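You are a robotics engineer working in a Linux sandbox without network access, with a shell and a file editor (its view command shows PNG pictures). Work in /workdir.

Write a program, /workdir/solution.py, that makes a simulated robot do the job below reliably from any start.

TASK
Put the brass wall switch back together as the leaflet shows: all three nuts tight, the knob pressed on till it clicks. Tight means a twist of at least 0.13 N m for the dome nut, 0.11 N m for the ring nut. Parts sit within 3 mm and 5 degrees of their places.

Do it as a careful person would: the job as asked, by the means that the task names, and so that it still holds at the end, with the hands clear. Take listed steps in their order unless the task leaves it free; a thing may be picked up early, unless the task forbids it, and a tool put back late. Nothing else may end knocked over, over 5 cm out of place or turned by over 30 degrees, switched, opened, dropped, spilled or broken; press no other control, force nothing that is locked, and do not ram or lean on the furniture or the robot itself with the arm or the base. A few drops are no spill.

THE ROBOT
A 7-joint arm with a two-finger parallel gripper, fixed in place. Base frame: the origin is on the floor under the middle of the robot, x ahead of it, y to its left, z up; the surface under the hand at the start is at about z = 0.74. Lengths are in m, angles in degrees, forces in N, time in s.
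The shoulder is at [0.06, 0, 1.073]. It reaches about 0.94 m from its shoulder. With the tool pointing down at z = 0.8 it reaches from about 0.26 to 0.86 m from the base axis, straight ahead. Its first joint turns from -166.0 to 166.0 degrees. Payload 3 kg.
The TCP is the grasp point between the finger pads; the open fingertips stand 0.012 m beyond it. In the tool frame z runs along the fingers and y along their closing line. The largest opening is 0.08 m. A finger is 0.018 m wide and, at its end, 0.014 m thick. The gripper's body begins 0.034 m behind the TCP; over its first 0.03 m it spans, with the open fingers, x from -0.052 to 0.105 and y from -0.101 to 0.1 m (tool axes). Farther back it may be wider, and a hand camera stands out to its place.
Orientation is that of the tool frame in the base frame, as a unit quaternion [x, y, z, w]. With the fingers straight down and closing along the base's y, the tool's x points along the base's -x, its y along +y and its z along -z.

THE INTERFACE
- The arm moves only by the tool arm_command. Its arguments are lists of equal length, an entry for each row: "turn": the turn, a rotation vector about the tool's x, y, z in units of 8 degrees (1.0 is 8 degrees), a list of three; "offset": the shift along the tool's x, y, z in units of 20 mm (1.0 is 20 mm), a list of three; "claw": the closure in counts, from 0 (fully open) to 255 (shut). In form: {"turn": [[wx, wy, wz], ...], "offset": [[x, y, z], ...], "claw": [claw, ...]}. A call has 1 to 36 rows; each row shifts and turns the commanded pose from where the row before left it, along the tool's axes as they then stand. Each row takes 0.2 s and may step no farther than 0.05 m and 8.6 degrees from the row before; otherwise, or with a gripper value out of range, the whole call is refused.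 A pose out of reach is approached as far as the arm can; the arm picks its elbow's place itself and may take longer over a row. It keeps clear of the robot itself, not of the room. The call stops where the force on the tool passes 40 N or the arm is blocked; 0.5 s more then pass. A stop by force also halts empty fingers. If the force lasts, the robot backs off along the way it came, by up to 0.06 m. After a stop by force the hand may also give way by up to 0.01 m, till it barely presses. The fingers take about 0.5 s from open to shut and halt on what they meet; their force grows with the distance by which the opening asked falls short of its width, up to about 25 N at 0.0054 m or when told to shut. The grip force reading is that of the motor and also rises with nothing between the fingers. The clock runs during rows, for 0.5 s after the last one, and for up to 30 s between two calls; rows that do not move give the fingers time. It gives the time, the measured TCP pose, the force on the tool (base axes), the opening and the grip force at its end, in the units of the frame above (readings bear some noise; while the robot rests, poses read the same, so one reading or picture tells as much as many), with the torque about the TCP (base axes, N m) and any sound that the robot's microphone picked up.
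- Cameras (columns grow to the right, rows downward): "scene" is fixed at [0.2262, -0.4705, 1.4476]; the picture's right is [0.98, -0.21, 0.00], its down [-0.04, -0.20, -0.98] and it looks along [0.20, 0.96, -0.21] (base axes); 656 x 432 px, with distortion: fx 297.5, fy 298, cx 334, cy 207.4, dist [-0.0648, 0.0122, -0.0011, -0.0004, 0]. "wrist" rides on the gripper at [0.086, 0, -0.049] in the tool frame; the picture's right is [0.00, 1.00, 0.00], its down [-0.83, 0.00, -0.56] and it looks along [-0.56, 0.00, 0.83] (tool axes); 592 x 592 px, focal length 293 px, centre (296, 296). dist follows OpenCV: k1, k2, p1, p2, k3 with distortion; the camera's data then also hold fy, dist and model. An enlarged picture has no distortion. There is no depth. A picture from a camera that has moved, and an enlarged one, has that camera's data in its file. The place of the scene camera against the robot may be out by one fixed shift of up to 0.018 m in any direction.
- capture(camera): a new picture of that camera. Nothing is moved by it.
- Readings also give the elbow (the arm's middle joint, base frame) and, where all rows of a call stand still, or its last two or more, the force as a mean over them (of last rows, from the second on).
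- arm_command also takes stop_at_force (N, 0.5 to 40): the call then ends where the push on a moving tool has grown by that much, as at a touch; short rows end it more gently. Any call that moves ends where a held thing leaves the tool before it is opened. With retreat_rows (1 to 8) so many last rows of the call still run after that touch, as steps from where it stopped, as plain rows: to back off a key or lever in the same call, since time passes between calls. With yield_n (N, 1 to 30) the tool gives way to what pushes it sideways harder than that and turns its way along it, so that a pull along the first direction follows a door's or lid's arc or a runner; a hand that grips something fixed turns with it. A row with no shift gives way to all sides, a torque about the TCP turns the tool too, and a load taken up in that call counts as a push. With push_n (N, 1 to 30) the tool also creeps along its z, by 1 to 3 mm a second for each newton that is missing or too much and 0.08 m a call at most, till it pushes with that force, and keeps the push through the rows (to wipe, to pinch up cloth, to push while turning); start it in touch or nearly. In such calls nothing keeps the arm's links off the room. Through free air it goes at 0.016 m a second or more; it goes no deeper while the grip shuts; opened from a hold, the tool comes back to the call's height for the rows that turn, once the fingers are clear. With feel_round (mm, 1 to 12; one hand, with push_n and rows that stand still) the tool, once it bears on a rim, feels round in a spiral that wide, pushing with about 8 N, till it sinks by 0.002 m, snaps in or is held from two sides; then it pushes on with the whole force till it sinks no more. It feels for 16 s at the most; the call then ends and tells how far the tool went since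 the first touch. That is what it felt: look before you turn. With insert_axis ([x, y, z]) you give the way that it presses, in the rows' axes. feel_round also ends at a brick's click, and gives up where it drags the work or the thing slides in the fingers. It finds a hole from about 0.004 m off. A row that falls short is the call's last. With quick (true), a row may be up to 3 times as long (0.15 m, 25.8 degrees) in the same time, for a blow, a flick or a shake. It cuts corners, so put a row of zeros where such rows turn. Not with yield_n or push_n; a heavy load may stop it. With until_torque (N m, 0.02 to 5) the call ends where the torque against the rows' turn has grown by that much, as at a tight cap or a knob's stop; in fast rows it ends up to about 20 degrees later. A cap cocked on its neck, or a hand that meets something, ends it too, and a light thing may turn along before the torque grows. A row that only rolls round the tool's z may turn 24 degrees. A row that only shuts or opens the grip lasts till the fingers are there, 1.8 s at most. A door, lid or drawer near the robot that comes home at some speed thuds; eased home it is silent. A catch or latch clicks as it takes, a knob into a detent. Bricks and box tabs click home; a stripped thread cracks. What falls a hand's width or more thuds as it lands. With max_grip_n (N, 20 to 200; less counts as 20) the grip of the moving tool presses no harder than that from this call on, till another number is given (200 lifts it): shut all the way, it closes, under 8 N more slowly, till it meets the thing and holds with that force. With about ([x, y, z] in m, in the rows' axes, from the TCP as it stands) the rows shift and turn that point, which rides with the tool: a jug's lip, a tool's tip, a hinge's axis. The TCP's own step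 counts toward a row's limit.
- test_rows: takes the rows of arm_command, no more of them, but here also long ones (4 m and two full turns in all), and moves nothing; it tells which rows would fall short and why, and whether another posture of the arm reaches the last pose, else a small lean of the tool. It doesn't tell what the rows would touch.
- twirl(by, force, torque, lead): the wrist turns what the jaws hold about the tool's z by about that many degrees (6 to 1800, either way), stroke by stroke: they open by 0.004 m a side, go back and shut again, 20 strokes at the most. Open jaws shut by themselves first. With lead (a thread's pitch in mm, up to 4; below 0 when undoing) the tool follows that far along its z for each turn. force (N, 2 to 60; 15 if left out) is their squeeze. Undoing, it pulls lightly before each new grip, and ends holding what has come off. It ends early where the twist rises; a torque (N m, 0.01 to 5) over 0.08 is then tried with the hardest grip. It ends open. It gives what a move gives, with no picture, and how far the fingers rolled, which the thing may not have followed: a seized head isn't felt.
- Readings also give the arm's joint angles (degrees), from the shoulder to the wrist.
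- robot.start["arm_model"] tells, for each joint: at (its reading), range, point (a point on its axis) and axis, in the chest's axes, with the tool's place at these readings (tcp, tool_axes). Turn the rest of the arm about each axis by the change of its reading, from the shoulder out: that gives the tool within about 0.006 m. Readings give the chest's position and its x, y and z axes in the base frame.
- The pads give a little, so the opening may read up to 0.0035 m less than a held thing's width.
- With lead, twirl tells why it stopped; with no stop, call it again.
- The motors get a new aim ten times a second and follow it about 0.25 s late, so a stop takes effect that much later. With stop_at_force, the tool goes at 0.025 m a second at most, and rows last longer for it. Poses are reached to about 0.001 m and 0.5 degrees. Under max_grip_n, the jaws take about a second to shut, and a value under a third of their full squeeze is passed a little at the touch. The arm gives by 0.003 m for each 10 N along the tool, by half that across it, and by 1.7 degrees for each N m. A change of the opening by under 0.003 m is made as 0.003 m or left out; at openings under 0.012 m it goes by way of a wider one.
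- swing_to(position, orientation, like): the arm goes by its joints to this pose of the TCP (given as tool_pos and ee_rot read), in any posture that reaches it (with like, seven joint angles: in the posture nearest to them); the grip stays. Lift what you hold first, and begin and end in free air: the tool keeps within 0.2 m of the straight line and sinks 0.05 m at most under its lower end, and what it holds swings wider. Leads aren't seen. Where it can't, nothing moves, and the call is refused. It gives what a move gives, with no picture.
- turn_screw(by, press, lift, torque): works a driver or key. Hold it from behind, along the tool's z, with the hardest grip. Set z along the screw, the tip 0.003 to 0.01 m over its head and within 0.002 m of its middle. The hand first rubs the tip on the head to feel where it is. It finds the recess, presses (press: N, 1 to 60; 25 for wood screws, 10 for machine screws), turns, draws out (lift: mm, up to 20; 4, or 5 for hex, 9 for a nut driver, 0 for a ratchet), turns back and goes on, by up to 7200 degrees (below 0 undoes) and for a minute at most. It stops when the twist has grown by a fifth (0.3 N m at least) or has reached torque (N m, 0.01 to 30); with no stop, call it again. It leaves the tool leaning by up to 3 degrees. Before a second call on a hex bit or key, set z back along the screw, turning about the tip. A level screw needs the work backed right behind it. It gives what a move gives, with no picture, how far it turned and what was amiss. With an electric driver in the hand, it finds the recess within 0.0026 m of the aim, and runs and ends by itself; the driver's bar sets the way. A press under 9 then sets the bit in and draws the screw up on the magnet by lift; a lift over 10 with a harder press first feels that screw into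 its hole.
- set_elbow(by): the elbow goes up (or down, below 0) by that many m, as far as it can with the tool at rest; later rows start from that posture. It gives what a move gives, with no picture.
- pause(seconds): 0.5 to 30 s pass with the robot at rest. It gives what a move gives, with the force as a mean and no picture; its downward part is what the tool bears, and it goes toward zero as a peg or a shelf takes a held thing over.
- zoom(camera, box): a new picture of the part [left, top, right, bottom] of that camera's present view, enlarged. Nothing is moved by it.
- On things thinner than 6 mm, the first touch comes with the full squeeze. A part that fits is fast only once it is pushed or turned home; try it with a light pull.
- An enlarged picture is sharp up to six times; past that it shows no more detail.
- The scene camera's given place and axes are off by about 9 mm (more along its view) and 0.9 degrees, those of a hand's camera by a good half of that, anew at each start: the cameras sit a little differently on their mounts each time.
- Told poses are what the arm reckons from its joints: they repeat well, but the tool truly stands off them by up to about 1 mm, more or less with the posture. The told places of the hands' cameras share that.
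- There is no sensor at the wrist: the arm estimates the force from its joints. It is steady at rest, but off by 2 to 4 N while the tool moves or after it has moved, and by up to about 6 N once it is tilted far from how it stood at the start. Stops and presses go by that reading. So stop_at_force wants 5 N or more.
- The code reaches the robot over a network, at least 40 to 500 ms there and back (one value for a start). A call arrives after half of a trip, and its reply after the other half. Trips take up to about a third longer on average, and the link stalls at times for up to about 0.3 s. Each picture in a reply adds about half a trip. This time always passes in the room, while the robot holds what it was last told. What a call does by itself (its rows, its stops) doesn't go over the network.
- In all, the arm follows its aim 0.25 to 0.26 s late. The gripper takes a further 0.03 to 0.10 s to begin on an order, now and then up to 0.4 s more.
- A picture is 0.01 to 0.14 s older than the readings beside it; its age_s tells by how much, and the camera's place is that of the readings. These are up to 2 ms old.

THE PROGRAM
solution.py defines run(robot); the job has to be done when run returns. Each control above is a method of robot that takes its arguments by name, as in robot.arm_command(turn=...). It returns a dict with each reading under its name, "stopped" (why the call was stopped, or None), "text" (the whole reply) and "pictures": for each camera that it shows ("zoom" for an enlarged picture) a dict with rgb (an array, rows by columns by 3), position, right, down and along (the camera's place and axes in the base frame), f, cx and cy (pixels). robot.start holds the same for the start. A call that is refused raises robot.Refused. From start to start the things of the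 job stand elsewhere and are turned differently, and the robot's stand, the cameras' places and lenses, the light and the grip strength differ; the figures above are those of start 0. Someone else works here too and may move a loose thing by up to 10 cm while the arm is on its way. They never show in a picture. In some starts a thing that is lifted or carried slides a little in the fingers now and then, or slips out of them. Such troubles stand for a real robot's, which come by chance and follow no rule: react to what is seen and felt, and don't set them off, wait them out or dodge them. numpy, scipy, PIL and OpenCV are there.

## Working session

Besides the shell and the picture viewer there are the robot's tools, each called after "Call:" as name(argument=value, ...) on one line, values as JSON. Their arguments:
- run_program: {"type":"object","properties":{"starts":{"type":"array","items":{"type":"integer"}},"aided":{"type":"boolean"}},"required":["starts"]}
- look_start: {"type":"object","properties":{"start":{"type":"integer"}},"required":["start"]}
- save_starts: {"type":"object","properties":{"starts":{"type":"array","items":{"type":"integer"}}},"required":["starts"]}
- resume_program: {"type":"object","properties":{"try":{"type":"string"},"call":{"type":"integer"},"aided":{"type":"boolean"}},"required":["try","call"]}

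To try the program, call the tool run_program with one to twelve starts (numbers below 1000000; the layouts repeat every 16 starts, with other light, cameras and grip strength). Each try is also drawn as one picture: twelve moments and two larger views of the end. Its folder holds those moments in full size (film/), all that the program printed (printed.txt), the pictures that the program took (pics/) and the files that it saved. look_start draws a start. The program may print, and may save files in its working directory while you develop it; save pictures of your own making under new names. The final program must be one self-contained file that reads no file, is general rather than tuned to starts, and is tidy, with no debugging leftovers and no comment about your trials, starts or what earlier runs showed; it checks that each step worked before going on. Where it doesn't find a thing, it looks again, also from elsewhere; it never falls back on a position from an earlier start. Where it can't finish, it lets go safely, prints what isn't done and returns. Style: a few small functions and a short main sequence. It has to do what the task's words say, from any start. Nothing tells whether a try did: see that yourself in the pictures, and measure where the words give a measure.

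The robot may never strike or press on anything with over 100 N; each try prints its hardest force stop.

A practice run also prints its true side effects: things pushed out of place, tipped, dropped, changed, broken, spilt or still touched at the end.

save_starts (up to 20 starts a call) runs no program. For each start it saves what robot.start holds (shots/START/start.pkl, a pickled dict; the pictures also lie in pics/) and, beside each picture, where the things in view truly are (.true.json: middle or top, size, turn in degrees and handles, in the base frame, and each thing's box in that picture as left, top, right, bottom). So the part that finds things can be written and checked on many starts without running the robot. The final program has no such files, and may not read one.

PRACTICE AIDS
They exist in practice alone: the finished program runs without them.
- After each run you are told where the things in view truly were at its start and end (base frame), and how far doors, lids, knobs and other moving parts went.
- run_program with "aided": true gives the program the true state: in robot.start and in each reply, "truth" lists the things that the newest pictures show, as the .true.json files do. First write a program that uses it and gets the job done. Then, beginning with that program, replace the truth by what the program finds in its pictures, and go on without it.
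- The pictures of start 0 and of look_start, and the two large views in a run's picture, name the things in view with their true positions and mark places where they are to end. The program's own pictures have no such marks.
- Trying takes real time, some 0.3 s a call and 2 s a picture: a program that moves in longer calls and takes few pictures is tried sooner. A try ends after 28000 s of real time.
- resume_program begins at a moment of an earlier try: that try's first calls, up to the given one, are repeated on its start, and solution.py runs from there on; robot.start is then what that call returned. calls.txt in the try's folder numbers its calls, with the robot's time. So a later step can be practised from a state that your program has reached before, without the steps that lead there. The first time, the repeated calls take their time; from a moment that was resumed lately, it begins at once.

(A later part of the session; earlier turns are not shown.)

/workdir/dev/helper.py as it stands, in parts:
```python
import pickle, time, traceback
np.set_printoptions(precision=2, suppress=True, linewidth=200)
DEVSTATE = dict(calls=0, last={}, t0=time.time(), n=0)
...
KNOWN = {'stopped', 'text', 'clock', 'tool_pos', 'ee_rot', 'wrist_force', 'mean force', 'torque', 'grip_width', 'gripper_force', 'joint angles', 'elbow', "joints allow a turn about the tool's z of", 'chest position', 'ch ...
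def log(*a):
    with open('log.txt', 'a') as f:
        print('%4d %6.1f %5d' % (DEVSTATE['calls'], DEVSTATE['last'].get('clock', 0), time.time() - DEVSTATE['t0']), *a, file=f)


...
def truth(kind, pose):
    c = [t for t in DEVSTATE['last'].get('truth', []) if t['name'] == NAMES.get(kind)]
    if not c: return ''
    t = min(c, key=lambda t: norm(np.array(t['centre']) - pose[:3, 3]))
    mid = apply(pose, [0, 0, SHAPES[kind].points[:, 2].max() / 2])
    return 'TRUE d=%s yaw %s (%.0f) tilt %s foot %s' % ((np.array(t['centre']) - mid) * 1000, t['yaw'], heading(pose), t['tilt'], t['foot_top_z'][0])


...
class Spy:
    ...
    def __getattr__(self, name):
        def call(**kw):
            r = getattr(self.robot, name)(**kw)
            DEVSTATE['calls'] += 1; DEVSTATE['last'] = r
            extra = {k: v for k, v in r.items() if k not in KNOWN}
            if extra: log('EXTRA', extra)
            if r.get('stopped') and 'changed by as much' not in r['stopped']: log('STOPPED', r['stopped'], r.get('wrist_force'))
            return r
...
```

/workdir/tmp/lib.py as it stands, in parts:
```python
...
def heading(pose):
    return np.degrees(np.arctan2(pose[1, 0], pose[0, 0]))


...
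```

```bash
cd /workdir && cut -c1-190 runs/019_start9/log.txt
```

```text
   3    0.0     3 EXTRA {'1.50 times; it has an f, cx and cy of its own': ''}
   3    0.0     7 sight 0.67 [561.45 521.26 731.09]
   5    0.0    12 EXTRA {'1.32 times; it has an f, cx and cy of its own': ''}
   7    0.0    15 EXTRA {'1.69 times; it has an f, cx and cy of its own': ''}
   8   17.1    16 EXTRA {'out of reach, approached as far as the arm can': 'row 5 (row 5: the arm is stretched; short by 0.004 m and 2.0 degrees)'}
   8   17.1    16 short [ 16.31 102.85   0.3    0.2    0.17  55.79] None
   9    0.0    18 EXTRA {'1.36 times; it has an f, cx and cy of its own': ''}
  11    0.0    22 EXTRA {'1.78 times; it has an f, cx and cy of its own': ''}
  11    0.0    23 sight 0.43 [557.6  514.7  745.29]
  11    0.0    24 sight 0.4 [564.32 515.99 748.76]
  11    0.0    25 sight 0.42 [565.73 516.58 746.62]
  11    0.0    26 sight 0.43 [554.9  512.31 720.64]
  11    0.0    26 SETBACK the box wasn't seen from all sides
  14    0.0    34 EXTRA {'1.50 times; it has an f, cx and cy of its own': ''}
  14    0.0    37 sight 0.34 [1047.33   43.23  721.16]
  14    0.0    40 sight 0.32 [916.51  72.06 753.9 ]
  16    0.0    46 EXTRA {'1.50 times; it has an f, cx and cy of its own': ''}
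  16    0.0    50 sight 0.34 [960.01  17.53 748.82]
  16    0.0    54 sight 0.34 [ 887.91 -179.06  760.9 ]
  18    0.0    61 EXTRA {'1.50 times; it has an f, cx and cy of its own': ''}
  18    0.0    66 sight 0.7 [557.87 432.84 738.56]
  20    0.0    71 EXTRA {'2.68 times; it has an f, cx and cy of its own': ''}
  22    0.0    74 EXTRA {'1.87 times; it has an f, cx and cy of its own': ''}
  24    0.0    77 EXTRA {'2.61 times; it has an f, cx and cy of its own': ''}
  26    0.0    80 EXTRA {'1.63 times; it has an f, cx and cy of its own': ''}
  26    0.0    81 sight 0.75 [562.87 431.33 732.21]
  26    0.0    83 sight 0.77 [559.04 433.71 732.62]
  26    0.0    85 sight 0.69 [553.8  433.5  730.27]
  26    0.0    86 sight 0.9 [557.76 428.3  733.31]
  28    0.0    91 EXTRA {'1.00 times; it has an f, cx and cy of its own': ''}
  30    0.0    94 EXTRA {'1.00 times; it has an f, cx and cy of its own': ''}
  32    0.0    97 EXTRA {'1.00 times; it has an f, cx and cy of its own': ''}
  34    0.0   100 EXTRA {'1.00 times; it has an f, cx and cy of its own': ''}
  38  101.7   105 EXTRA {'stopped in row 14': "the force on the tool changed by as much as was asked; the commanded pose now lies on the row's line, as far along as the tool got"}
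  39  103.1   107 mount [-2.36  1.33 -7.29 -0.1  -0.05  0.65] [558.35 430.64 740.5 ] -44.945853761996645 [0.76 0.78 0.75 0.81 0.81 0.79 0.77 0.82]
  44    0.0   113 EXTRA {'1.50 times; it has an f, cx and cy of its own': ''}
  46    0.0   115 EXTRA {'1.50 times; it has an f, cx and cy of its own': ''}
  48    0.0   119 EXTRA {'1.50 times; it has an f, cx and cy of its own': ''}
  50    0.0   122 EXTRA {'1.50 times; it has an f, cx and cy of its own': ''}
  52    0.0   126 EXTRA {'1.50 times; it has an f, cx and cy of its own': ''}
  54    0.0   130 EXTRA {'1.50 times; it has an f, cx and cy of its own': ''}
  54    0.0   131 leaflet [  0.19 143.27   0.01] 0.74
  54    0.0   138 survey grid 0.93 0.28 [-282.4   51.5   72.2] [np.float64(0.26), np.float64(0.14)]
  54    0.0   143 survey plate 0.91 0.28 [ 304.  -104.     4.4] [np.float64(0.26)]
  54    0.0   144 survey rocker 0.88 0.57 [-404.5  -72.5  169.5] [np.float64(0.5), np.float64(0.42)]
  54    0.0   145 survey rocker 0.77 0.55 [ -78.4 -132.    28.3] [np.float64(0.42), np.float64(0.13)]
  54    0.0   145 survey lamp 0.85 0.49 [-184.5   38.4   54.1] [np.float64(0.42)]
  54    0.0   146 survey dimmer 0.84 0.48 [-281.9 -128.8   92.6] [np.float64(0.41), np.float64(0.16)]
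  54    0.0   147 survey knob 0.95 0.75 [234.   85.8  -0. ] [np.float64(0.72)]
  54    0.0   147 survey dome 0.85 0.58 [ 70.5 -92.    0. ] [np.float64(0.44), np.float64(0.49)]
  54    0.0   148 survey dome 0.72 0.61 [-64.1  68.7  -0. ] [np.float64(0.44)]
  54    0.0   148 survey ring 0.73 0.35 [  -5.3 -203.     0. ] [np.float64(0.25)]
  54    0.0   150 ===== fit_part grid
  57    0.0   169 EXTRA {'1.60 times; it has an f, cx and cy of its own': ''}
  57    0.0   170 check grid 1.0 [0.58 0.27 0.01]
  58  169.3   174 grasp grid (0, 0, 0, 10, np.float64(8.2), 44) 15.5 TRUE d=[-0.23  0.94 -0.5 ] yaw 27.0 (27) tilt 0 foot 0.74
  62  179.1   180 down [ 0.24 -0.62 -0.6  -0.22 -0.05 -0.15] 
  63  181.2   183 width 0.0576 24.9
  68    0.0   193 EXTRA {'1.19 times; it has an f, cx and cy of its own': ''}
  68    0.0   194 load grid 0.82 [-0.59  0.14 -0.4  -0.08 -0.08 -0.1 ] 0.0576 TRUE d=[0.05 1.03 0.3 ] yaw 135.0 (135) tilt 0 foot 0.828
  69    0.0   195 EXTRA {'1.07 times; it has an f, cx and cy of its own': ''}
  69    0.0   195 refit box 0.94 [-0.03  0.16 -0.03 -0.    0.01  0.01] 
  71  194.1   198 entry [  0.45  -0.06 -30.7    0.16   0.14   0.08] 
  72  200.8   205 EXTRA {'stopped in row 30': "the force on the tool changed by as much as was asked; the commanded pose now lies on the row's line, as far along as the tool got"}
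  72  200.8   205 lower -0.5 [0.8, 0.3, 1.0] True
  75    0.0   208 EXTRA {'1.73 times; it has an f, cx and cy of its own': ''}
  75    0.0   209 refit grid 0.92 [-0.24  0.62 -0.5  -0.   -0.11  0.02] TRUE d=[ 0.29  0.61 -0.  ] yaw 135.0 (-45) tilt 0 foot 0.783
  75    0.0   209 ===== fit_part rocker
  78    0.0   213 EXTRA {'2.93 times; it has an f, cx and cy of its own': ''}
  78    0.0   213 check rocker 0.9 [-0.18 -0.23 -0.07]
  78    0.0   213 grasp rocker (0, 0, 0, 8, np.float64(25.5), 109) 16.0 TRUE d=[-0.13  0.88 -0.25] yaw 124.0 (124) tilt 0 foot 0.74
  82  218.5   219 down [-0.72  0.39 -0.3  -0.15  0.21 -0.11] 
  83  219.7   220 width 0.0412 25.1
  88    0.0   229 EXTRA {'2.61 times; it has an f, cx and cy of its own': ''}
  88    0.0   229 load rocker 0.6 [-0.05 -0.03  0.04  0.12 -0.29 -0.07] 0.0412 TRUE d=[-0.49  0.96  0.11] yaw 135.0 (135) tilt 0 foot 0.828
  89    0.0   231 EXTRA {'1.16 times; it has an f, cx and cy of its own': ''}
  89    0.0   231 refit grid 0.88 [ 0.14  0.11  0.09  0.    0.   -0.02] TRUE d=[ 0.12  0.63 -0.09] yaw 135.0 (-45) tilt 0 foot 0.783
  91  233.1   235 entry [ -0.35  -0.38 -23.94   0.22  -0.06   0.06] 
  92  238.7   241 EXTRA {'stopped in row 24': "the force on the tool changed by as much as was asked; the commanded pose now lies on the row's line, as far along as the tool got"}
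  92  238.7   241 lower 0.1 [-0.6, 1.3, 1.3] True
  95    0.0   244 EXTRA {'4.29 times; it has an f, cx and cy of its own': ''}
  95    0.0   244 refit rocker 0.82 [-0.12  0.51 -0.02 -0.16  0.13 -0.08] TRUE d=[-0.31  0.34 -0.23] yaw 135.0 (-45) tilt 0 foot 0.771
  95    0.0   244 ===== fit_part rocker
  98    0.0   249 EXTRA {'2.93 times; it has an f, cx and cy of its own': ''}
  98    0.0   250 check rocker 0.87 [-0.16  0.33 -0.11]
  98    0.0   250 grasp rocker (0, 0, 0, 8, np.float64(14.5), 264) 16.0 TRUE d=[ 0.43  0.97 -0.25] yaw 163.0 (-17) tilt 0 foot 0.74
 102  258.1   256 down [-0.26 -0.06 -0.6  -0.13 -0.1   0.03] 
 103  259.3   257 width 0.0412 24.6
 108    0.0   267 EXTRA {'2.62 times; it has an f, cx and cy of its own': ''}
 108    0.0   267 load rocker 0.25 [ 0.37 -0.11  0.05  0.03  0.11 -0.  ] 0.0408 TRUE d=[ 0.57  0.42 -3.5 ] yaw -45.0 (135) tilt 0 foot 0.825
 108    0.0   268 slid 0.68 [-0.04 -0.27 -3.02  0.01 -0.21 -0.02]
 109    0.0   270 EXTRA {'1.55 times; it has an f, cx and cy of its own': ''}
 109    0.0   270 refit grid 0.94 [ 0.    0.24  0.    0.    0.   -0.05] TRUE d=[ 0.12  0.43 -0.01] yaw 135.0 (-45) tilt 0 foot 0.783
 111  275.1   274 entry [  0.45  -0.75 -24.68  -0.05   0.3   -0.18] 
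 112  280.9   281 EXTRA {'stopped in row 24': "the force on the tool changed by as much as was asked; the commanded pose now lies on the row's line, as far along as the tool got"}
 112  280.9   281 lower -0.1 [-0.6, -0.8, -1.0] True
 115    0.0   284 EXTRA {'4.32 times; it has an f, cx and cy of its own': ''}
 115    0.0   284 refit rocker 0.84 [ 0.03  0.55 -0.06 -0.09  0.16  0.11] TRUE d=[-0.38  0.14 -0.19] yaw -45.0 (-45) tilt 0 foot 0.771
 115    0.0   284 ===== fit_part dimmer
 118    0.0   288 EXTRA {'2.70 times; it has an f, cx and cy of its own': ''}
 118    0.0   289 check dimmer 0.88 [-0.39 -0.36  0.  ]
 118    0.0   289 grasp dimmer (0, 0, 0, 8, np.float64(64.5), 215) 16.0 TRUE d=[-0.89  0.88  0.  ] yaw 48.0 (48) tilt 0 foot 0.74
 122  298.6   294 down [-0.27 -0.17 -0.4   0.1   0.05  0.13] 
 123  300.3   296 width 0.0412 24.4
 128    0.0   305 EXTRA {'2.27 times; it has an f, cx and cy of its own': ''}
 128    0.0   306 load dimmer 0.73 [ 0.58  0.08  0.21 -0.05 -0.36 -0.02] 0.0412 TRUE d=[0.76 0.36 0.29] yaw 135.0 (135) tilt 0 foot 0.828
 129    0.0   307 EXTRA {'1.95 times; it has an f, cx and cy of its own': ''}
 129    0.0   307 refit grid 0.96 [-0.07  0.   -0.03  0.    0.   -0.  ] TRUE d=[0.34 0.56 0.03] yaw 135.0 (-45) tilt 0 foot 0.783
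 131  314.0   311 entry [ -0.23  -0.48 -23.71  -0.22  -0.12  -0.24] 
 132  319.6   318 EXTRA {'stopped in row 24': "the force on the tool changed by as much as was asked; the commanded pose now lies on the row's line, as far along as the tool got"}
 132  319.6   318 lower -0.1 [0.7, 0.4, -1.8] True
 135    0.0   322 EXTRA {'4.03 times; it has an f, cx and cy of its own': ''}
 135    0.0   322 refit dimmer 0.76 [ 0.03  0.4  -1.38 -0.23 -0.27  0.3 ] TRUE d=[0.07 0.09 1.38] yaw 135.0 (-45) tilt 0 foot 0.771
 135    0.0   322 ===== fit_part lamp
 138    0.0   326 EXTRA {'2.93 times; it has an f, cx and cy of its own': ''}
 138    0.0   326 check lamp 0.76 [ 0.4   0.03 -0.42]
 139  333.2   329 grasp lamp (0, 0, 0, 8, np.float64(5.1), 84) 14.5 TRUE d=[-0.27  0.71  0.25] yaw 9.0 (9) tilt 0 foot 0.74
 143  342.2   335 down [-0.4  -0.25 -1.    0.   -0.   -0.25] 
 144  344.0   337 width 0.0408 25.2
 149    0.0   347 EXTRA {'2.65 times; it has an f, cx and cy of its own': ''}
 149    0.0   347 load lamp 0.8 [-0.32 -0.03  0.25  0.07  0.02 -0.09] 0.0408 TRUE d=[-0.51  0.56  0.09] yaw 135.0 (135) tilt 0 foot 0.829
 150    0.0   348 EXTRA {'2.36 times; it has an f, cx and cy of its own': ''}
 150    0.0   348 refit grid 0.98 [ 0.58  0.1   0.01  0.    0.01 -0.02] TRUE d=[-0.19  0.94 -0.02] yaw 135.0 (-45) tilt 0 foot 0.783
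 152  358.7   353 entry [  0.34  -0.02 -23.75   0.12   0.19  -0.19] 
 153  364.3   360 EXTRA {'stopped in row 24': "the force on the tool changed by as much as was asked; the commanded pose now lies on the row's line, as far along as the tool got"}
 153  364.3   360 lower 0.4 [-0.6, 0.0, -0.3] True
 156    0.0   364 EXTRA {'4.32 times; it has an f, cx and cy of its own': ''}
 156    0.0   364 refit lamp 0.94 [-0.14 -0.13 -0.2   0.11 -0.13  0.07] TRUE d=[0.15 0.78 0.45] yaw 135.0 (-45) tilt 0 foot 0.771
 156    0.0   364 ===== fit_part plate
 159    0.0   369 EXTRA {'1.56 times; it has an f, cx and cy of its own': ''}
 159    0.0   372 check plate 0.95 [-0.31 -0.27 -0.07]
 159    0.0   372 grasp plate (0, 0, 0, 10, np.float64(45.5), 134) 16.0 TRUE d=[ 0.37  0.72 -0.5 ] yaw -41.0 (-41) tilt 0 foot 0.74
 163  387.6   380 down [-0.16 -0.23 -0.4  -0.15 -0.07 -0.02] 
 164  389.3   382 width 0.058 24.9
 169    0.0   393 EXTRA {'1.11 times; it has an f, cx and cy of its own': ''}
 169    0.0   393 load plate 0.86 [ 0.82 -0.03 -0.43  0.02 -0.05 -0.04] 0.058 TRUE d=[-0.24  0.37  0.33] yaw -45.0 (-45) tilt 0 foot 0.828
 170    0.0   395 EXTRA {'1.07 times; it has an f, cx and cy of its own': ''}
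 170    0.0   395 refit box 0.91 [-0.2   0.05 -0.02 -0.   -0.   -0.01] 
 172  401.0   400 entry [  0.7    0.62 -25.07  -0.06  -0.15   0.01] 
 173  406.9   409 EXTRA {'stopped in row 25': "the force on the tool changed by as much as was asked; the commanded pose now lies on the row's line, as far along as the tool got"}
 173  406.9   409 lower -0.2 [-0.5, 0.2, -3.5] True
 176    0.0   412 EXTRA {'1.65 times; it has an f, cx and cy of its own': ''}
 176    0.0   412 refit plate 0.87 [-0.52  0.86  0.18  0.05  0.23  0.08] TRUE d=[ 0.49  0.22 -0.68] yaw -45.0 (-45) tilt 0 foot 0.791
 176    0.0   412 ===== fit_part ring
 179    0.0   416 EXTRA {'4.55 times; it has an f, cx and cy of its own': ''}
 179    0.0   416 check ring 0.66 [-0.6   0.07 -0.  ]
 179    0.0   416 grasp ring (0, 0, 0, 8, np.float64(41.6), 328) 16.0 TRUE d=[ 0.19  0.8  -0.5 ] yaw -1.0 (-45) tilt 0 foot 0.74
 183  424.4   422 down [-0.2  -0.22 -0.2  -0.04 -0.11 -0.02] 
 184  425.6   423 width 0.0172 25.4
 189    0.0   437 EXTRA {'5.02 times; it has an f, cx and cy of its own': ''}
 189    0.0   437 load ring 0.73 [ 0.34  0.42  0.17 -0.   -0.64  0.01] 0.0172 TRUE d=[ 0.31  0.53 -0.47] yaw -91.0 (-135) tilt 0 foot 0.828
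 190    0.0   438 EXTRA {'3.38 times; it has an f, cx and cy of its own': ''}
 190    0.0   438 refit dimmer 0.67 [ 0.76  0.19 -0.01 -0.    0.   -0.  ] TRUE d=[-0.61  0.5   1.39] yaw 135.0 (-45) tilt 0 foot 0.771
 192  442.4   441 entry [  0.51  -0.47 -13.57  -0.11  -0.07  -0.02] 
 193  444.3   445 EXTRA {'stopped in row 6': "the force on the tool changed by as much as was asked; the commanded pose now lies on the row's line, as far along as the tool got"}
 193  444.3   445 lower -0.1 [-0.7, 0.0, -0.8] True
 194  452.2   471 started [-1.6, 1.6, -2.8]  TRUE d=[-0.62 -0.35 -1.67] yaw -10.0 (-45) tilt 1 foot 0.811
 196  454.9   474 ===== tighten ring
 201    0.0   482 EXTRA {'5.86 times; it has an f, cx and cy of its own': ''}
 201    0.0   482 refit ring 0.64 [ 0.05  0.08 -0.04 -0.    0.   -0.  ] TRUE d=[-0.72  0.63 -0.47] yaw -10.0 (-45) tilt 0 foot 0.811
 201    0.0   482 left 7.965622690680352 2
 204  473.7   498 stroke [-0.03 -0.41 -1.03  0.16  0.31 -0.13] [0.7, 0.6, -1.7] TRUE d=[-0.72  0.63 -1.47] yaw 70.0 (-45) tilt 0 foot 0.81
 205  480.9   513 stroke [-0.02  0.09 -0.73  0.21  0.15 -0.28] [-1.5, 0.2, -0.9] TRUE d=[ 0.28  0.63 -3.47] yaw 151.0 (-45) tilt 0 foot 0.808
 206    0.0   514 EXTRA {'4.85 times; it has an f, cx and cy of its own': ''}
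 206    0.0   514 refit ring 0.69 [-0.04  0.    0.2  -0.   -0.   -0.  ] TRUE d=[ 0.31  0.61 -1.34] yaw 151.0 (-45) tilt 0 foot 0.808
 206    0.0   514 left 5.8361372838121595 2
 210  496.4   533 stroke [-0.21 -0.38 -0.6  -0.1   0.05 -0.13] [0.2, 0.7, -2.6] TRUE d=[-0.69 -0.39 -2.34] yaw -128.0 (-45) tilt 0 foot 0.807
 211  504.0   549 stroke [-0.37 -0.5  -0.1  -0.1   0.05 -0.28] [-1.2, 0.9, -1.6] TRUE d=[-0.69 -0.39 -3.34] yaw -48.0 (-45) tilt 0 foot 0.806
 212    0.0   550 EXTRA {'4.81 times; it has an f, cx and cy of its own': ''}
 212    0.0   550 refit ring 0.63 [-0.09 -0.47 -0.15  0.   -0.   -0.  ] TRUE d=[-0.29 -0.12 -0.86] yaw -48.0 (-45) tilt 0 foot 0.806
 212    0.0   550 left 3.35721293635316 1
 216  519.2   571 stroke [-0.13 -0.2   0.2  -0.15  0.21 -0.28] [0.6, 0.3, -0.6] TRUE d=[-0.29 -0.12 -1.86] yaw 32.0 (-45) tilt 0 foot 0.805
 217    0.0   572 EXTRA {'4.89 times; it has an f, cx and cy of its own': ''}
 217    0.0   572 refit ring 0.71 [-0.06 -0.09  0.   -0.   -0.   -0.  ] TRUE d=[-0.19 -0.1  -0.69] yaw 32.0 (-45) tilt 0 foot 0.805
 217    0.0   572 left 2.191160245223367 0
< truncated lines 177-181 >
... (-45) tilt 0 foot 0.804
 225  549.0   618 stroke [ 0.1   0.02  0.1   0.18 -0.14  0.04] [-0.8, 1.3, -0.3] TRUE d=[-0.19  0.9  -1.69] yaw 57.0 (-45) tilt 0 foot 0.804
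 226  552.5   624 stroke [ 0.54 -0.05  0.1  -0.07 -0.09 -0.28] [-0.9, 1.4, -1.7] TRUE d=[ 0.81  0.9  -2.69] yaw 1.0 (-45) tilt 0 foot 0.803
 227  556.0   631 stroke [ 0.07  0.12  0.1   0.12 -0.23 -0.21] [-2.0, 1.0, -1.1] TRUE d=[-0.19 -0.1  -2.69] yaw -54.0 (-45) tilt 0 foot 0.803
 228  559.6   637 stroke [ 0.77  0.23 -0.5   0.05 -0.32  0.11] [-0.1, -0.3, -0.2] TRUE d=[-0.19 -0.1  -2.69] yaw -99.0 (-45) tilt 0 foot 0.803
 229  563.3   644 stroke [-0.01 -0.64  0.   -0.04 -0.25 -0.21] [-0.5, 0.5, -2.0] TRUE d=[-0.19 -0.1  -2.69] yaw -101.0 (-45) tilt 0 foot 0.803
 230  567.2   650 stroke [-0.28 -0.1  -0.4   0.02 -0.16 -0.21] [-1.0, 1.7, -1.2] TRUE d=[-0.19 -0.1  -2.69] yaw -101.0 (-45) tilt 0 foot 0.803
 231  570.9   655 stroke [ 0.   -0.01 -0.4   0.09 -0.07 -0.21] [-0.7, -0.2, -0.9] TRUE d=[-0.19 -0.1  -2.69] yaw -101.0 (-45) tilt 0 foot 0.803
 232  574.5   660 stroke [ 0.58  0.17  0.1   0.09 -0.07 -0.21] [-2.3, -1.3, -1.4] TRUE d=[-0.19 -0.1  -2.69] yaw -101.0 (-45) tilt 0 foot 0.803
 233  578.0   665 stroke [ 0.27  0.49  0.1   0.28 -0.2  -0.21] [-1.2, 0.3, -2.5] TRUE d=[-0.19 -0.1  -2.69] yaw -101.0 (-45) tilt 0 foot 0.803
 234  581.6   671 stroke [ 0.35 -0.11 -0.1  -0.11 -0.34  0.2 ] [0.0, 1.0, -1.8] TRUE d=[-0.19 -0.1  -2.69] yaw -101.0 (-45) tilt 0 foot 0.803
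 235    0.0   672 EXTRA {'4.17 times; it has an f, cx and cy of its own': ''}
 235    0.0   672 refit ring 0.62 [0.07 0.04 0.18 0.   0.   0.  ] TRUE d=[-0.26 -0.08 -0.68] yaw -101.0 (-45) tilt 0 foot 0.803
 235    0.0   672 left at last 0.17687338930461038
 237  584.9   674 ===== fit_part dome
 240    0.0   681 EXTRA {'4.42 times; it has an f, cx and cy of its own': ''}
 240    0.0   681 check dome 0.82 [0.12 0.39 0.  ]
 240    0.0   681 grasp dome (0, 90, 0, 8, np.float64(6.5), 210) 14.9 TRUE d=[-0.6   0.12 -1.  ] yaw -109.0 (-45) tilt 0 foot 0.74
 244  602.1   687 down [-0.58 -0.83 -0.3  -0.11 -0.04 -0.23] 
 245  603.3   689 width 0.0168 25.1
 250    0.0   703 EXTRA {'4.63 times; it has an f, cx and cy of its own': ''}
 250    0.0   703 load dome 0.61 [-0.31  0.28 -0.01  0.06 -0.03 -0.  ] 0.0168 TRUE d=[ 0.26  1.26 -0.39] yaw 79.0 (143) tilt 1 foot 0.828
 251    0.0   705 EXTRA {'1.00 times; it has an f, cx and cy of its own': ''}
 251    0.0   705 refit box 0.85 [-0.18  0.18 -0.01  0.   -0.   -0.01] 
 253  618.5   709 entry [-0.26 -0.31 -9.09 -0.17  0.09 -0.19] 
 254  620.5   712 EXTRA {'stopped in row 5': "the force on the tool changed by as much as was asked; the commanded pose now lies on the row's line, as far along as the tool got"}
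 254  620.5   712 lower -0.7 [-2.0, 0.0, -2.7] True
 255  628.3   724 started [-0.9, -1.9, -5.3]  TRUE d=[ 0.43  0.4  -0.29] yaw 160.0 (-45) tilt 0 foot 0.808
 257  631.0   727 ===== tighten dome
 262    0.0   735 EXTRA {'5.29 times; it has an f, cx and cy of its own': ''}
 262    0.0   735 refit dome 0.79 [ 0.    0.    0.88 -0.   -0.    0.  ] TRUE d=[ 0.43  0.4  -0.55] yaw 160.0 (-45) tilt 0 foot 0.808
 262    0.0   735 left 4.551479913779244 2
 265  649.8   741 stroke [-0.78  0.54 -0.9  -0.11  0.05 -0.02] [-1.6, 0.2, -1.1] TRUE d=[ 0.43  0.4  -1.55] yaw -120.0 (-45) tilt 0 foot 0.807
 266  657.0   747 stroke [-0.79  0.25 -0.5  -0.    0.   -0.02] [-1.0, -0.5, -0.7] TRUE d=[ 0.43  0.4  -1.55] yaw -41.0 (-45) tilt 0 foot 0.806
 267    0.0   748 EXTRA {'4.59 times; it has an f, cx and cy of its own': ''}
 267    0.0   748 refit dome 0.5 [ 0.01  0.29  0.38 -0.    0.    0.  ] TRUE d=[ 0.21  0.21 -0.68] yaw -41.0 (-45) tilt 0 foot 0.806
 267    0.0   748 left 3.6842406909860514 2
 270  671.4   760 stroke [-0.07  0.09 -0.5  -0.06  0.15 -0.23] [0.8, -0.2, -2.2] TRUE d=[ 0.21  0.21 -1.68] yaw 39.0 (-45) tilt 0 foot 0.806
 271  678.6   767 stroke [ 0.07  0.08 -0.2  -0.05 -0.11 -0.38] [-1.8, 1.3, -2.8] TRUE d=[ 0.21  0.21 -2.68] yaw 120.0 (-45) tilt 0 foot 0.805
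 272    0.0   767 EXTRA {'4.63 times; it has an f, cx and cy of its own': ''}
 272    0.0   767 refit dome 0.65 [ 0.    0.07  0.03 -0.    0.   -0.  ] TRUE d=[ 0.16  0.16 -1.47] yaw 120.0 (-45) tilt 0 foot 0.805
 272    0.0   767 left 2.472542685927559 2
 275  692.7   778 stroke [-0.07  0.02 -0.6   0.05  0.11 -0.23] [-1.2, -2.8, -2.7] TRUE d=[ 0.16  0.16 -1.47] yaw -161.0 (-45) tilt 0 foot 0.804
 276  699.8   785 stroke [-0.28  0.23  0.   -0.01  0.26 -0.23] [0.8, 0.2, -1.3] TRUE d=[ 0.16  0.16 -2.47] yaw -80.0 (-45) tilt 0 foot 0.804
 277    0.0   786 EXTRA {'4.63 times; it has an f, cx and cy of its own': ''}
 277    0.0   786 refit dome 0.6 [ 0.02  0.09 -0.18 -0.    0.    0.  ] TRUE d=[ 0.08  0.11 -1.05] yaw -80.0 (-45) tilt 0 foot 0.804
 277    0.0   786 left 1.0491554423514016 1
 280  713.9   799 stroke [-0.34 -0.21 -0.5  -0.11  0.05 -0.02] [-3.1, 0.2, -0.5] TRUE d=[ 0.08  0.11 -1.05] yaw 68.0 (-45) tilt 0 foot 0.803
 281    0.0   800 EXTRA {'4.70 times; it has an f, cx and cy of its own': ''}
 281    0.0   800 refit dome 0.69 [ 0.    0.1  -0.26 -0.    0.    0.  ] TRUE d=[ 0.01  0.04 -0.17] yaw 68.0 (-45) tilt 0 foot 0.803
 281    0.0   800 left 0.16849187416778655 0
 284  724.6   809 stroke [ 0.44  0.12 -0.    0.02 -0.16 -0.02] [-1.7, -1.1, -1.8] TRUE d=[ 0.01  0.04 -0.17] yaw 68.0 (-45) tilt 0 foot 0.803
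 285  728.1   814 stroke [-0.06  0.39 -0.2   0.07  0.09  0.23] [-1.8, -1.3, -0.2] TRUE d=[ 0.01  0.04 -0.17] yaw 68.0 (-45) tilt 0 foot 0.803
 286  732.0   818 stroke [-0.03  0.29 -0.2   0.05 -0.32 -0.02] [-0.7, -0.7, -0.2] TRUE d=[ 0.01  0.04 -0.17] yaw 68.0 (-45) tilt 0 foot 0.803
 287  735.7   822 stroke [ 0.16  0.35 -0.5  -0.04 -0.25  0.23] [-1.1, -0.4, -1.2] TRUE d=[ 0.01  0.04 -0.17] yaw 68.0 (-45) tilt 0 foot 0.803
 288  739.2   827 stroke [ 0.04  0.42  0.4   0.16  0.02 -0.02] [-1.3, 0.0, -2.0] TRUE d=[ 0.01  0.04 -0.17] yaw 68.0 (-45) tilt 0 foot 0.803
 289  743.1   832 stroke [ 0.63  0.18 -0.3  -0.02 -0.41  0.23] [-1.1, 0.1, -1.0] TRUE d=[ 0.01  0.04 -0.17] yaw 68.0 (-45) tilt 0 foot 0.803
 290  747.1   837 stroke [ 0.19  0.26 -0.2   0.02 -0.16  0.23] [-1.0, 1.4, -0.3] TRUE d=[ 0.01  0.04 -0.17] yaw 68.0 (-45) tilt 0 foot 0.803
 291  750.7   842 stroke [-0.15  0.36 -0.4   0.05 -0.32 -0.09] [-1.4, 0.9, -1.1] TRUE d=[ 0.01  0.04 -0.17] yaw 67.0 (-45) tilt 0 foot 0.803
 292  754.4   847 stroke [ 0.29  0.29 -0.3   0.05 -0.32 -0.09] [-2.3, 1.2, -0.1] TRUE d=[ 0.01  0.04 -0.17] yaw 67.0 (-45) tilt 0 foot 0.803
 293    0.0   848 EXTRA {'3.95 times; it has an f, cx and cy of its own': ''}
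 293    0.0   848 refit dome 0.68 [-0.07 -0.11 -0.16  0.   -0.    0.  ] TRUE d=[0.14 0.07 0.16] yaw 67.0 (-45) tilt 0 foot 0.803
 293    0.0   848 left at last -0.15518114553458862
 295  757.6   850 ===== fit_part dome
 298    0.0   859 EXTRA {'4.85 times; it has an f, cx and cy of its own': ''}
 298    0.0   859 check dome 0.91 [ 0.31  0.45 -0.  ]
 298    0.0   860 grasp dome (0, 90, 16, 8, np.float64(3.6), 8) 3.7 TRUE d=[-0.09  0.38 -1.  ] yaw 160.0 (-45) tilt 0 foot 0.74
 302  776.6   866 down [-0.49 -0.09  0.08  0.03  0.08  0.17] 
 303  777.9   868 width 0.0168 24.9
 304  779.5   870 set down dome [-180.    -50.     89.85]
 306  784.5   877 EXTRA {'heard': 'thud', 'stopped in row 9': 'the held thing left the tool; the commanded pose is now the measured one'}
 306  784.5   877 STOPPED stopped in row 9: the held thing left the tool; the commanded pose is now the measured one [-3.0, 0.2, -1.2]
 306  784.5   877 SETBACK a part slipped out of the fingers
 311    0.0   883 EXTRA {'1.50 times; it has an f, cx and cy of its own': ''}
 313    0.0   886 EXTRA {'1.50 times; it has an f, cx and cy of its own': ''}
 315    0.0   889 EXTRA {'1.50 times; it has an f, cx and cy of its own': ''}
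 317    0.0   892 EXTRA {'1.50 times; it has an f, cx and cy of its own': ''}
 319    0.0   895 EXTRA {'1.50 times; it has an f, cx and cy of its own': ''}
 321    0.0   899 EXTRA {'1.50 times; it has an f, cx and cy of its own': ''}
 321    0.0   900 leaflet [  0.3  143.29  -0.03] 0.73
 321    0.0   901 survey knob 0.94 0.73 [234.1  85.8   0. ] [np.float64(0.68)]
 321    0.0   902 survey dome 0.71 0.53 [-141.     0.4    0. ] [np.float64(0.38)]
 321    0.0   903 ===== fit_part dome
 324    0.0   909 EXTRA {'3.84 times; it has an f, cx and cy of its own': ''}
 324    0.0   909 check dome 0.75 [ 1.51 -0.54  0.  ]
 325  826.8   911 grasp dome (0, 0, -16, 8, np.float64(9.3), 117) 11.2 
 329  836.5   917 down [ 0.07  0.03  0.93 -0.12 -0.14 -0.29] 
 330  837.8   918 width 0.0172 25.3
 331  839.4   920 set down dome [-160.    -50.     -0.03]
 335    0.0   926 EXTRA {'4.63 times; it has an f, cx and cy of its own': ''}
 335    0.0   926 load dome 0.46 [-1.11 -0.1  -0.3   0.01 -0.09  0.  ] 0.0172 TRUE d=[-1.1  1.7  0.2] yaw 173.0 (-45) tilt 180 foot 0.785
 337  850.0   931 EXTRA {'stopped in row 8': "the force on the tool changed by as much as was asked; the commanded pose now lies on the row's line, as far along as the tool got"}
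 337  850.0   931 lower -0.4 [-1.0, 0.8, -1.2] True
 342    0.0   936 EXTRA {'4.45 times; it has an f, cx and cy of its own': ''}
 342    0.0   936 check dome 0.69 [ 0.69 -0.06  0.  ]
 342    0.0   936 grasp dome (0, 0, 0, 8, np.float64(13.6), 172) 16.0 TRUE d=[-2.24  2.24 -1.  ] yaw 173.0 (-45) tilt 180 foot 0.74
 346  866.7   943 down [ 0.62  0.29 -0.6   0.04  0.11 -0.16] 
 347  867.9   944 width 0.0172 25.2
 352    0.0   959 EXTRA {'4.66 times; it has an f, cx and cy of its own': ''}
 352    0.0   959 load dome 0.43 [ 1.7   0.13  0.18 -0.02  0.2   0.  ] 0.0172 TRUE d=[ 3.41  3.06 -0.28] yaw 78.0 (-139) tilt 180 foot 0.829
 352    0.0   959 slid 0.54 [ 2.03  0.3   1.18 -0.12 -9.05 -0.01]
 353    0.0   961 EXTRA {'1.00 times; it has an f, cx and cy of its own': ''}
 353    0.0   961 refit box 0.81 [-0.04 -0.01 -0.01 -0.    0.    0.01] 
 355  885.4   965 entry [ 1.71  0.22 -8.99  0.16  0.03 -0.05] 
 356  887.3   967 EXTRA {'stopped in row 5': "the force on the tool changed by as much as was asked; the commanded pose now lies on the row's line, as far along as the tool got"}
 356  887.3   967 lower 1.7 [0.5, 1.1, -1.2] True
 359    0.0   971 EXTRA {'4.45 times; it has an f, cx and cy of its own': ''}
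 359    0.0   971 load dome 0.63 [-0.18  0.   -0.05  0.    0.05  0.  ] 0.0172 TRUE d=[ 2.44  2.88 -0.4 ] yaw 79.0 (-139) tilt 171 foot 0.826
 360    0.0   972 EXTRA {'1.00 times; it has an f, cx and cy of its own': ''}
 360    0.0   973 refit box 0.81 [ 0.06  0.19 -0.01 -0.   -0.    0.01] 
 362  894.7   977 entry [ 1.85  0.06 -8.92  0.05  0.03 -0.05] 
 363  896.8   979 EXTRA {'stopped in row 6': "the force on the tool changed by as much as was asked; the commanded pose now lies on the row's line, as far along as the tool got"}
 363  896.8   979 lower 1.7 [-0.6, 0.1, -1.8] True
 366    0.0   983 EXTRA {'4.45 times; it has an f, cx and cy of its own': ''}
 366    0.0   983 load dome 0.55 [-0.16 -0.12 -0.06  0.01 -0.02  0.  ] 0.0172 TRUE d=[ 2.68  2.67 -0.73] yaw 79.0 (-139) tilt 171 foot 0.826
 367    0.0   984 EXTRA {'1.00 times; it has an f, cx and cy of its own': ''}
 367    0.0   984 refit box 0.83 [-0.08  0.22 -0.02 -0.    0.    0.02] 
 369  904.1   988 entry [ 1.83 -0.48 -9.06 -0.43 -0.04 -0.09] 
 370  906.2   990 EXTRA {'stopped in row 6': "the force on the tool changed by as much as was asked; the commanded pose now lies on the row's line, as far along as the tool got"}
 370  906.2   990 lower 1.5 [0.9, 0.7, -0.6] True
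 373    0.0   994 EXTRA {'4.45 times; it has an f, cx and cy of its own': ''}
 373    0.0   994 load dome 0.58 [ 0.34  0.26 -0.01 -0.02  0.11  0.01] 0.0172 TRUE d=[ 2.39  3.4  -0.73] yaw 78.0 (-139) tilt 172 foot 0.826
 374    0.0   995 EXTRA {'1.00 times; it has an f, cx and cy of its own': ''}
 374    0.0   995 refit box 0.81 [-0.23  0.14 -0.01 -0.   -0.    0.01] 
 376  913.5   999 entry [ 0.98  0.12 -8.99  0.05  0.11  0.09] 
 377  915.5  1001 EXTRA {'stopped in row 6': "the force on the tool changed by as much as was asked; the commanded pose now lies on the row's line, as far along as the tool got"}
 377  915.5  1001 lower 1.5 [-0.7, -0.2, 0.1] True
 381    0.0  1007 EXTRA {'4.45 times; it has an f, cx and cy of its own': ''}
 381    0.0  1007 load dome 0.66 [ 0.36 -0.43 -0.01  0.04  0.05  0.  ] 0.0168 TRUE d=[2.93 3.41 0.08] yaw 78.0 (-139) tilt 172 foot 0.827
 382    0.0  1008 EXTRA {'1.00 times; it has an f, cx and cy of its own': ''}
 382    0.0  1008 refit box 0.81 [-0.29  0.07 -0.01 -0.    0.    0.01] 
 384  924.1  1012 entry [ 1.18 -0.38 -9.25  0.11 -0.41  0.09] 
 385  926.1  1014 EXTRA {'stopped in row 6': "the force on the tool changed by as much as was asked; the commanded pose now lies on the row's line, as far along as the tool got"}
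 385  926.1  1014 lower 1.5 [-2.2, -0.1, -1.7] True
 389    0.0  1019 EXTRA {'4.45 times; it has an f, cx and cy of its own': ''}
 389    0.0  1019 load dome 0.64 [-0.14  0.29 -0.04 -0.03 -0.01  0.  ] 0.0168 TRUE d=[ 2.81  2.65 -0.88] yaw 78.0 (-139) tilt 172 foot 0.826
 390    0.0  1020 EXTRA {'1.00 times; it has an f, cx and cy of its own': ''}
 390    0.0  1020 refit box 0.83 [ 0.08  0.04 -0.01 -0.   -0.    0.03] 
 392  934.8  1025 entry [ 1.36  0.04 -8.77  0.    0.25  0.1 ] 
 393  936.7  1027 EXTRA {'stopped in row 6': "the force on the tool changed by as much as was asked; the commanded pose now lies on the row's line, as far along as the tool got"}
 393  936.7  1027 lower 1.4 [-0.3, 0.3, 2.0] True
 397    0.0  1032 EXTRA {'4.45 times; it has an f, cx and cy of its own': ''}
 397    0.0  1032 load dome 0.61 [-0.49 -0.04 -0.09  0.   -0.11  0.  ] 0.0168 TRUE d=[ 2.97  2.46 -0.49] yaw 78.0 (-139) tilt 172 foot 0.827
 398    0.0  1034 EXTRA {'1.00 times; it has an f, cx and cy of its own': ''}
 398    0.0  1034 refit box 0.82 [-0.14  0.07 -0.01 -0.    0.   -0.  ] 
 400  945.3  1038 entry [ 1.35  0.31 -9.19  0.17 -0.28  0.08] 
 401  947.5  1040 EXTRA {'stopped in row 7': "the force on the tool changed by as much as was asked; the commanded pose now lies on the row's line, as far along as the tool got"}
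 401  947.5  1040 lower 1.3 [-1.1, -0.8, 0.4] True
 402  955.3  1049 started [-0.7, 0.7, -0.6]  TRUE d=[-2.51  3.32 -0.29] yaw 158.0 (-45) tilt 174 foot 0.808
 404  958.0  1052 ===== tighten dome
 409    0.0  1059 EXTRA {'5.24 times; it has an f, cx and cy of its own': ''}
 409    0.0  1059 refit dome 0.15 [ 0.   -0.01  0.88  0.    0.    0.  ] TRUE d=[ 2.49 25.32 -5.55] yaw -146.0 (-45) tilt 90 foot 0.8
 409    0.0  1059 Traceback (most recent call last):
  File "solution.py", line 1059, in run
    real_run(Spy(robot))
    ~~~~~~~~^^^^^^^^^^^^
  File "solution.py", line 991, in run
    job(hand, bench, step)
    ~~~^^^^^^^^^^^^^^^^^^^
  File "solution.py", line 961, in tighten
    count = min(int((left - (2 if step.kind == "ring" else 0.6) * MM) / pitch * 360 / np.ptp(FULL_TURN) + 0.5), 2)
                ~~~^^^^^^^^^^^^^^^^^^^^^^^^^^^^^^^^^^^^^^^^^^^^^^^^^^^^^^^^^^^^^^^^^^^^^^^^^^^^^^^^^^^^^^^^^^^
OverflowError: cannot convert float infinity to integer
```

```bash
cd /workdir && python - <<'E'
p='dev/helper.py'; s=open(p).read()
s=s.replace("extra = {k: v for k, v in r.items() if k not in KNOWN}","extra = {k: v for k, v in r.items() if k not in KNOWN and 'times;' not in k and not k.startswith('stopped')}")
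s=s.replace("DEVSTATE['calls'] += 1; DEVSTATE['last'] = r","DEVSTATE['calls'] += 1; DEVSTATE['last'] = {**DEVSTATE['last'], **r}")
s=s.replace("precision=2, suppress=True, linewidth=200","precision=1, suppress=True, linewidth=200, legacy='1.25'")
s=s.replace("'TRUE d=%s yaw %s (%.0f) tilt %s foot %s' % ((np.array(t['centre']) - mid) * 1000, t['yaw'], heading(pose), t['tilt'], t['foot_top_z'][0])","'T%s y%.0f t%s' % ((np.array(t['centre']) - mid) * 1000, t['yaw'], t['tilt'])")
s=s.replace("print('%4d %6.1f %5d' % (DEVSTATE['calls'], DEVSTATE['last'].get('clock', 0), time.time() - DEVSTATE['t0']), *a, file=f)","print(DEVSTATE['calls'], '%.0f' % DEVSTATE['last'].get('clock', 0), *[round(float(x), 4) if isinstance(x, float) else x for x in a], file=f)")
open(p,'w').write(s)
E
grep -v "times;\|changed by as" runs/019_start4/log.txt | grep -i "survey rocker\|SETBACK\|STOPPED\|grasp\|slid" | cut -c1-150; grep -v "times;\|changed by as" runs/019_start0/log.txt | grep "refit ring\|refit dimmer\|slid\|load ring" | cut -c1-150; cat dev/mont.py; ls runs/019_start0 | tr '\n' ' '
```

```text
  39    0.0    86 survey rocker 0.76 0.54 [-330.4 -133.   164. ] [np.float64(0.41), np.float64(0.08)]
  39    0.0    87 survey rocker 0.28 0.42 [-180.4  118.8   95.4] [np.float64(0.08), np.float64(0.12)]
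  42    0.0   110 grasp grid (0, 0, 0, 10, np.float64(10.5), 78) 16.0 TRUE d=[ 0.22  0.15 -0.6 ] yaw 137.0 (-43) tilt 0 foot 0.74
  62    0.0   154 grasp rocker (0, 0, 0, 8, np.float64(64.5), 239) 16.0 TRUE d=[ 0.32 -0.29 -0.35] yaw -61.0 (119) tilt 0 foot 0.74
  79    0.0   182 SETBACK no rocker was found
  94    0.0   216 survey rocker 0.3 0.43 [186.9 146.8  85.2] [np.float64(0.13), np.float64(0.08)]
  94    0.0   221 SETBACK no rocker was found
 109    0.0   263 survey rocker 0.2 0.42 [-181.5  139.5   87.1] [np.float64(0.09), np.float64(0.08)]
 109    0.0   270 SETBACK no rocker was found
 124    0.0   313 survey rocker 0.59 0.41 [ 158.1 -176.9   54.1] [np.float64(0.1), np.float64(0.24)]
 127    0.0   332 grasp rocker (0, 0, 0, 8, np.float64(10.7), 312) 16.0 TRUE d=[ 0.23 -0.   -0.35] yaw 9.0 (9) tilt 0 foot 0.74
 147    0.0   366 grasp dimmer (0, 0, 0, 8, np.float64(60.1), 334) 16.0 TRUE d=[ 0.75 -0.07 -0.1 ] yaw -141.0 (39) tilt 0 foot 0.74
 155  360.9   377 EXTRA {'heard': 'thud', 'stopped in row 7': 'the held thing left the tool; the commanded pose is now the measured one'}
 155  360.9   377 STOPPED stopped in row 7: the held thing left the tool; the commanded pose is now the measured one [-1.6, -1.5, 0.2]
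 155  360.9   377 SETBACK a part slipped out of the fingers
 136    0.0   270 refit dimmer 0.72 [-0.18  0.52 -0.57  0.23 -0.18 -0.12] TRUE d=[ 0.77 -0.33  0.67] yaw -45.0 (-45) tilt 0 foot 0.771
 191    0.0   366 load ring 0.71 [ 0.76  0.42 -0.19  0.03  0.59 -0.  ] 0.017 TRUE d=[-0.72  0.53 -0.01] yaw -143.0 (-45) tilt 0 foot 0.785
 209    0.0   398 load ring 0.76 [ 0.94 -0.61 -0.2   0.05 -0.27  0.01] 0.017 TRUE d=[-0.21 -0.57  0.  ] yaw 118.0 (-145) tilt 0 foot 0.828
 210    0.0   399 refit dimmer 0.57 [ 0.04 -0.51  0.03  0.    0.    0.  ] TRUE d=[ 0.1  -0.94  0.65] yaw -45.0 (-45) tilt 0 foot 0.771
 220    0.0   443 refit ring 0.19 [-0.47 -0.05 -1.07  0.   -0.    0.  ] TRUE d=[ 0.34 -0.24  1.05] yaw -164.0 (-45) tilt 0 foot 0.811
import sys,pickle,cv2,numpy as np,glob
def load(f):
    d=pickle.load(open(f,'rb')); p=list(d['pictures'].values())[0]; return p
def mont(ims,cols,out,size=None,labels=None):
    ims=[np.ascontiguousarray(cv2.resize(i,(size,size),interpolation=cv2.INTER_AREA) if size else i) for i in ims]
    if labels:
        for i,l in zip(ims,labels): cv2.putText(i,l,(3,14),0,0.5,(255,255,0),1)
    while len(ims)%cols: ims.append(np.zeros_like(ims[0]))
    cv2.imwrite(out,np.vstack([np.hstack(ims[i:i+cols]) for i in range(0,len(ims),cols)])[...,::-1])
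if __name__=='__main__':
    cols=int(sys.argv[1]); size=int(sys.argv[2]); out=sys.argv[3]
    fs=sys.argv[4:]
    mont([load(f)['rgb'] if f.endswith('pkl') else cv2.imread(f)[...,::-1] for f in fs],cols,out,size,[f.split('/')[-1][:-4] for f in fs])
0042_check_grid.jpg 0052_load_grid.jpg 0053_refit_box.jpg 0059_refit_grid.jpg 0062_check_rocker.jpg 0072_load_rocker.jpg 0073_refit_grid.jpg 0079_refit_rocker.jpg 0082_check_rocker.jpg 0092_load_rocker.jpg 0093_refit_grid.jpg 0099_refit_rocker.jpg 0102_check_dimmer.jpg 0112_load_dimmer.jpg 0119_check_dimmer.jpg 0129_load_dimmer.jpg 0130_refit_grid.jpg 0136_refit_dimmer.jpg 0139_check_lamp.jpg 0149_load_lamp.jpg 0150_refit_grid.jpg 0156_refit_lamp.jpg 0159_check_plate.jpg 0170_load_plate.jpg 0171_refit_box.jpg 0177_refit_plate.jpg 0180_check_ring.jpg 0191_load_ring.jpg 0198_check_ring.jpg 0209_load_ring.jpg 0210_refit_dimmer.jpg 0220_refit_ring.jpg calls.txt film film.png log.txt pics printed.txt solution.py state_0039.pkl state_0059.pkl state_0079.pkl state_0099.pkl state_0136.pkl state_0156.pkl state_0177.pkl state_0216.pkl views.pkl 
```

```bash
cd /workdir && python dev/mont.py 4 440 tmp/a.png runs/019_start9/pics/003_zoom.png runs/019_start0/0220_refit_ring.jpg runs/019_start0/0136_refit_dimmer.jpg runs/019_start0/0210_refit_dimmer.jpg runs/019_start9/0335_load_dome.jpg runs/019_start9/0409_refit_dome.jpg runs/019_start9/0235_refit_ring.jpg runs/019_start9/0267_refit_dome.jpg; ls runs/019_start4/pics | tr '\n' ' ' | sed 's/[0-9]*_zoom.json//g'
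```

```text
000_scene.json 000_scene.png 000_wrist.json 000_wrist.png  003_zoom.png  006_zoom.png  008_zoom.png  011_zoom.png  013_zoom.png  016_zoom.png  018_zoom.png  021_zoom.png  023_zoom.png  036_zoom.png  038_zoom.png  041_zoom.png  043_zoom.png  046_zoom.png  049_zoom.png  053_zoom.png  066_zoom.png  067_zoom.png  074_zoom.png  077_zoom.png  089_zoom.png  090_zoom.png  098_zoom.png  104_zoom.png  106_zoom.png  108_zoom.png  111_zoom.png  113_zoom.png  115_zoom.png  122_zoom.png  124_zoom.png  127_zoom.png  129_zoom.png  131_zoom.png  134_zoom.png  140_zoom.png  142_zoom.png  144_zoom.png  147_zoom.png  149_zoom.png  151_zoom.png  155_zoom.png  166_zoom.png  167_zoom.png  173_zoom.png  177_zoom.png 
```

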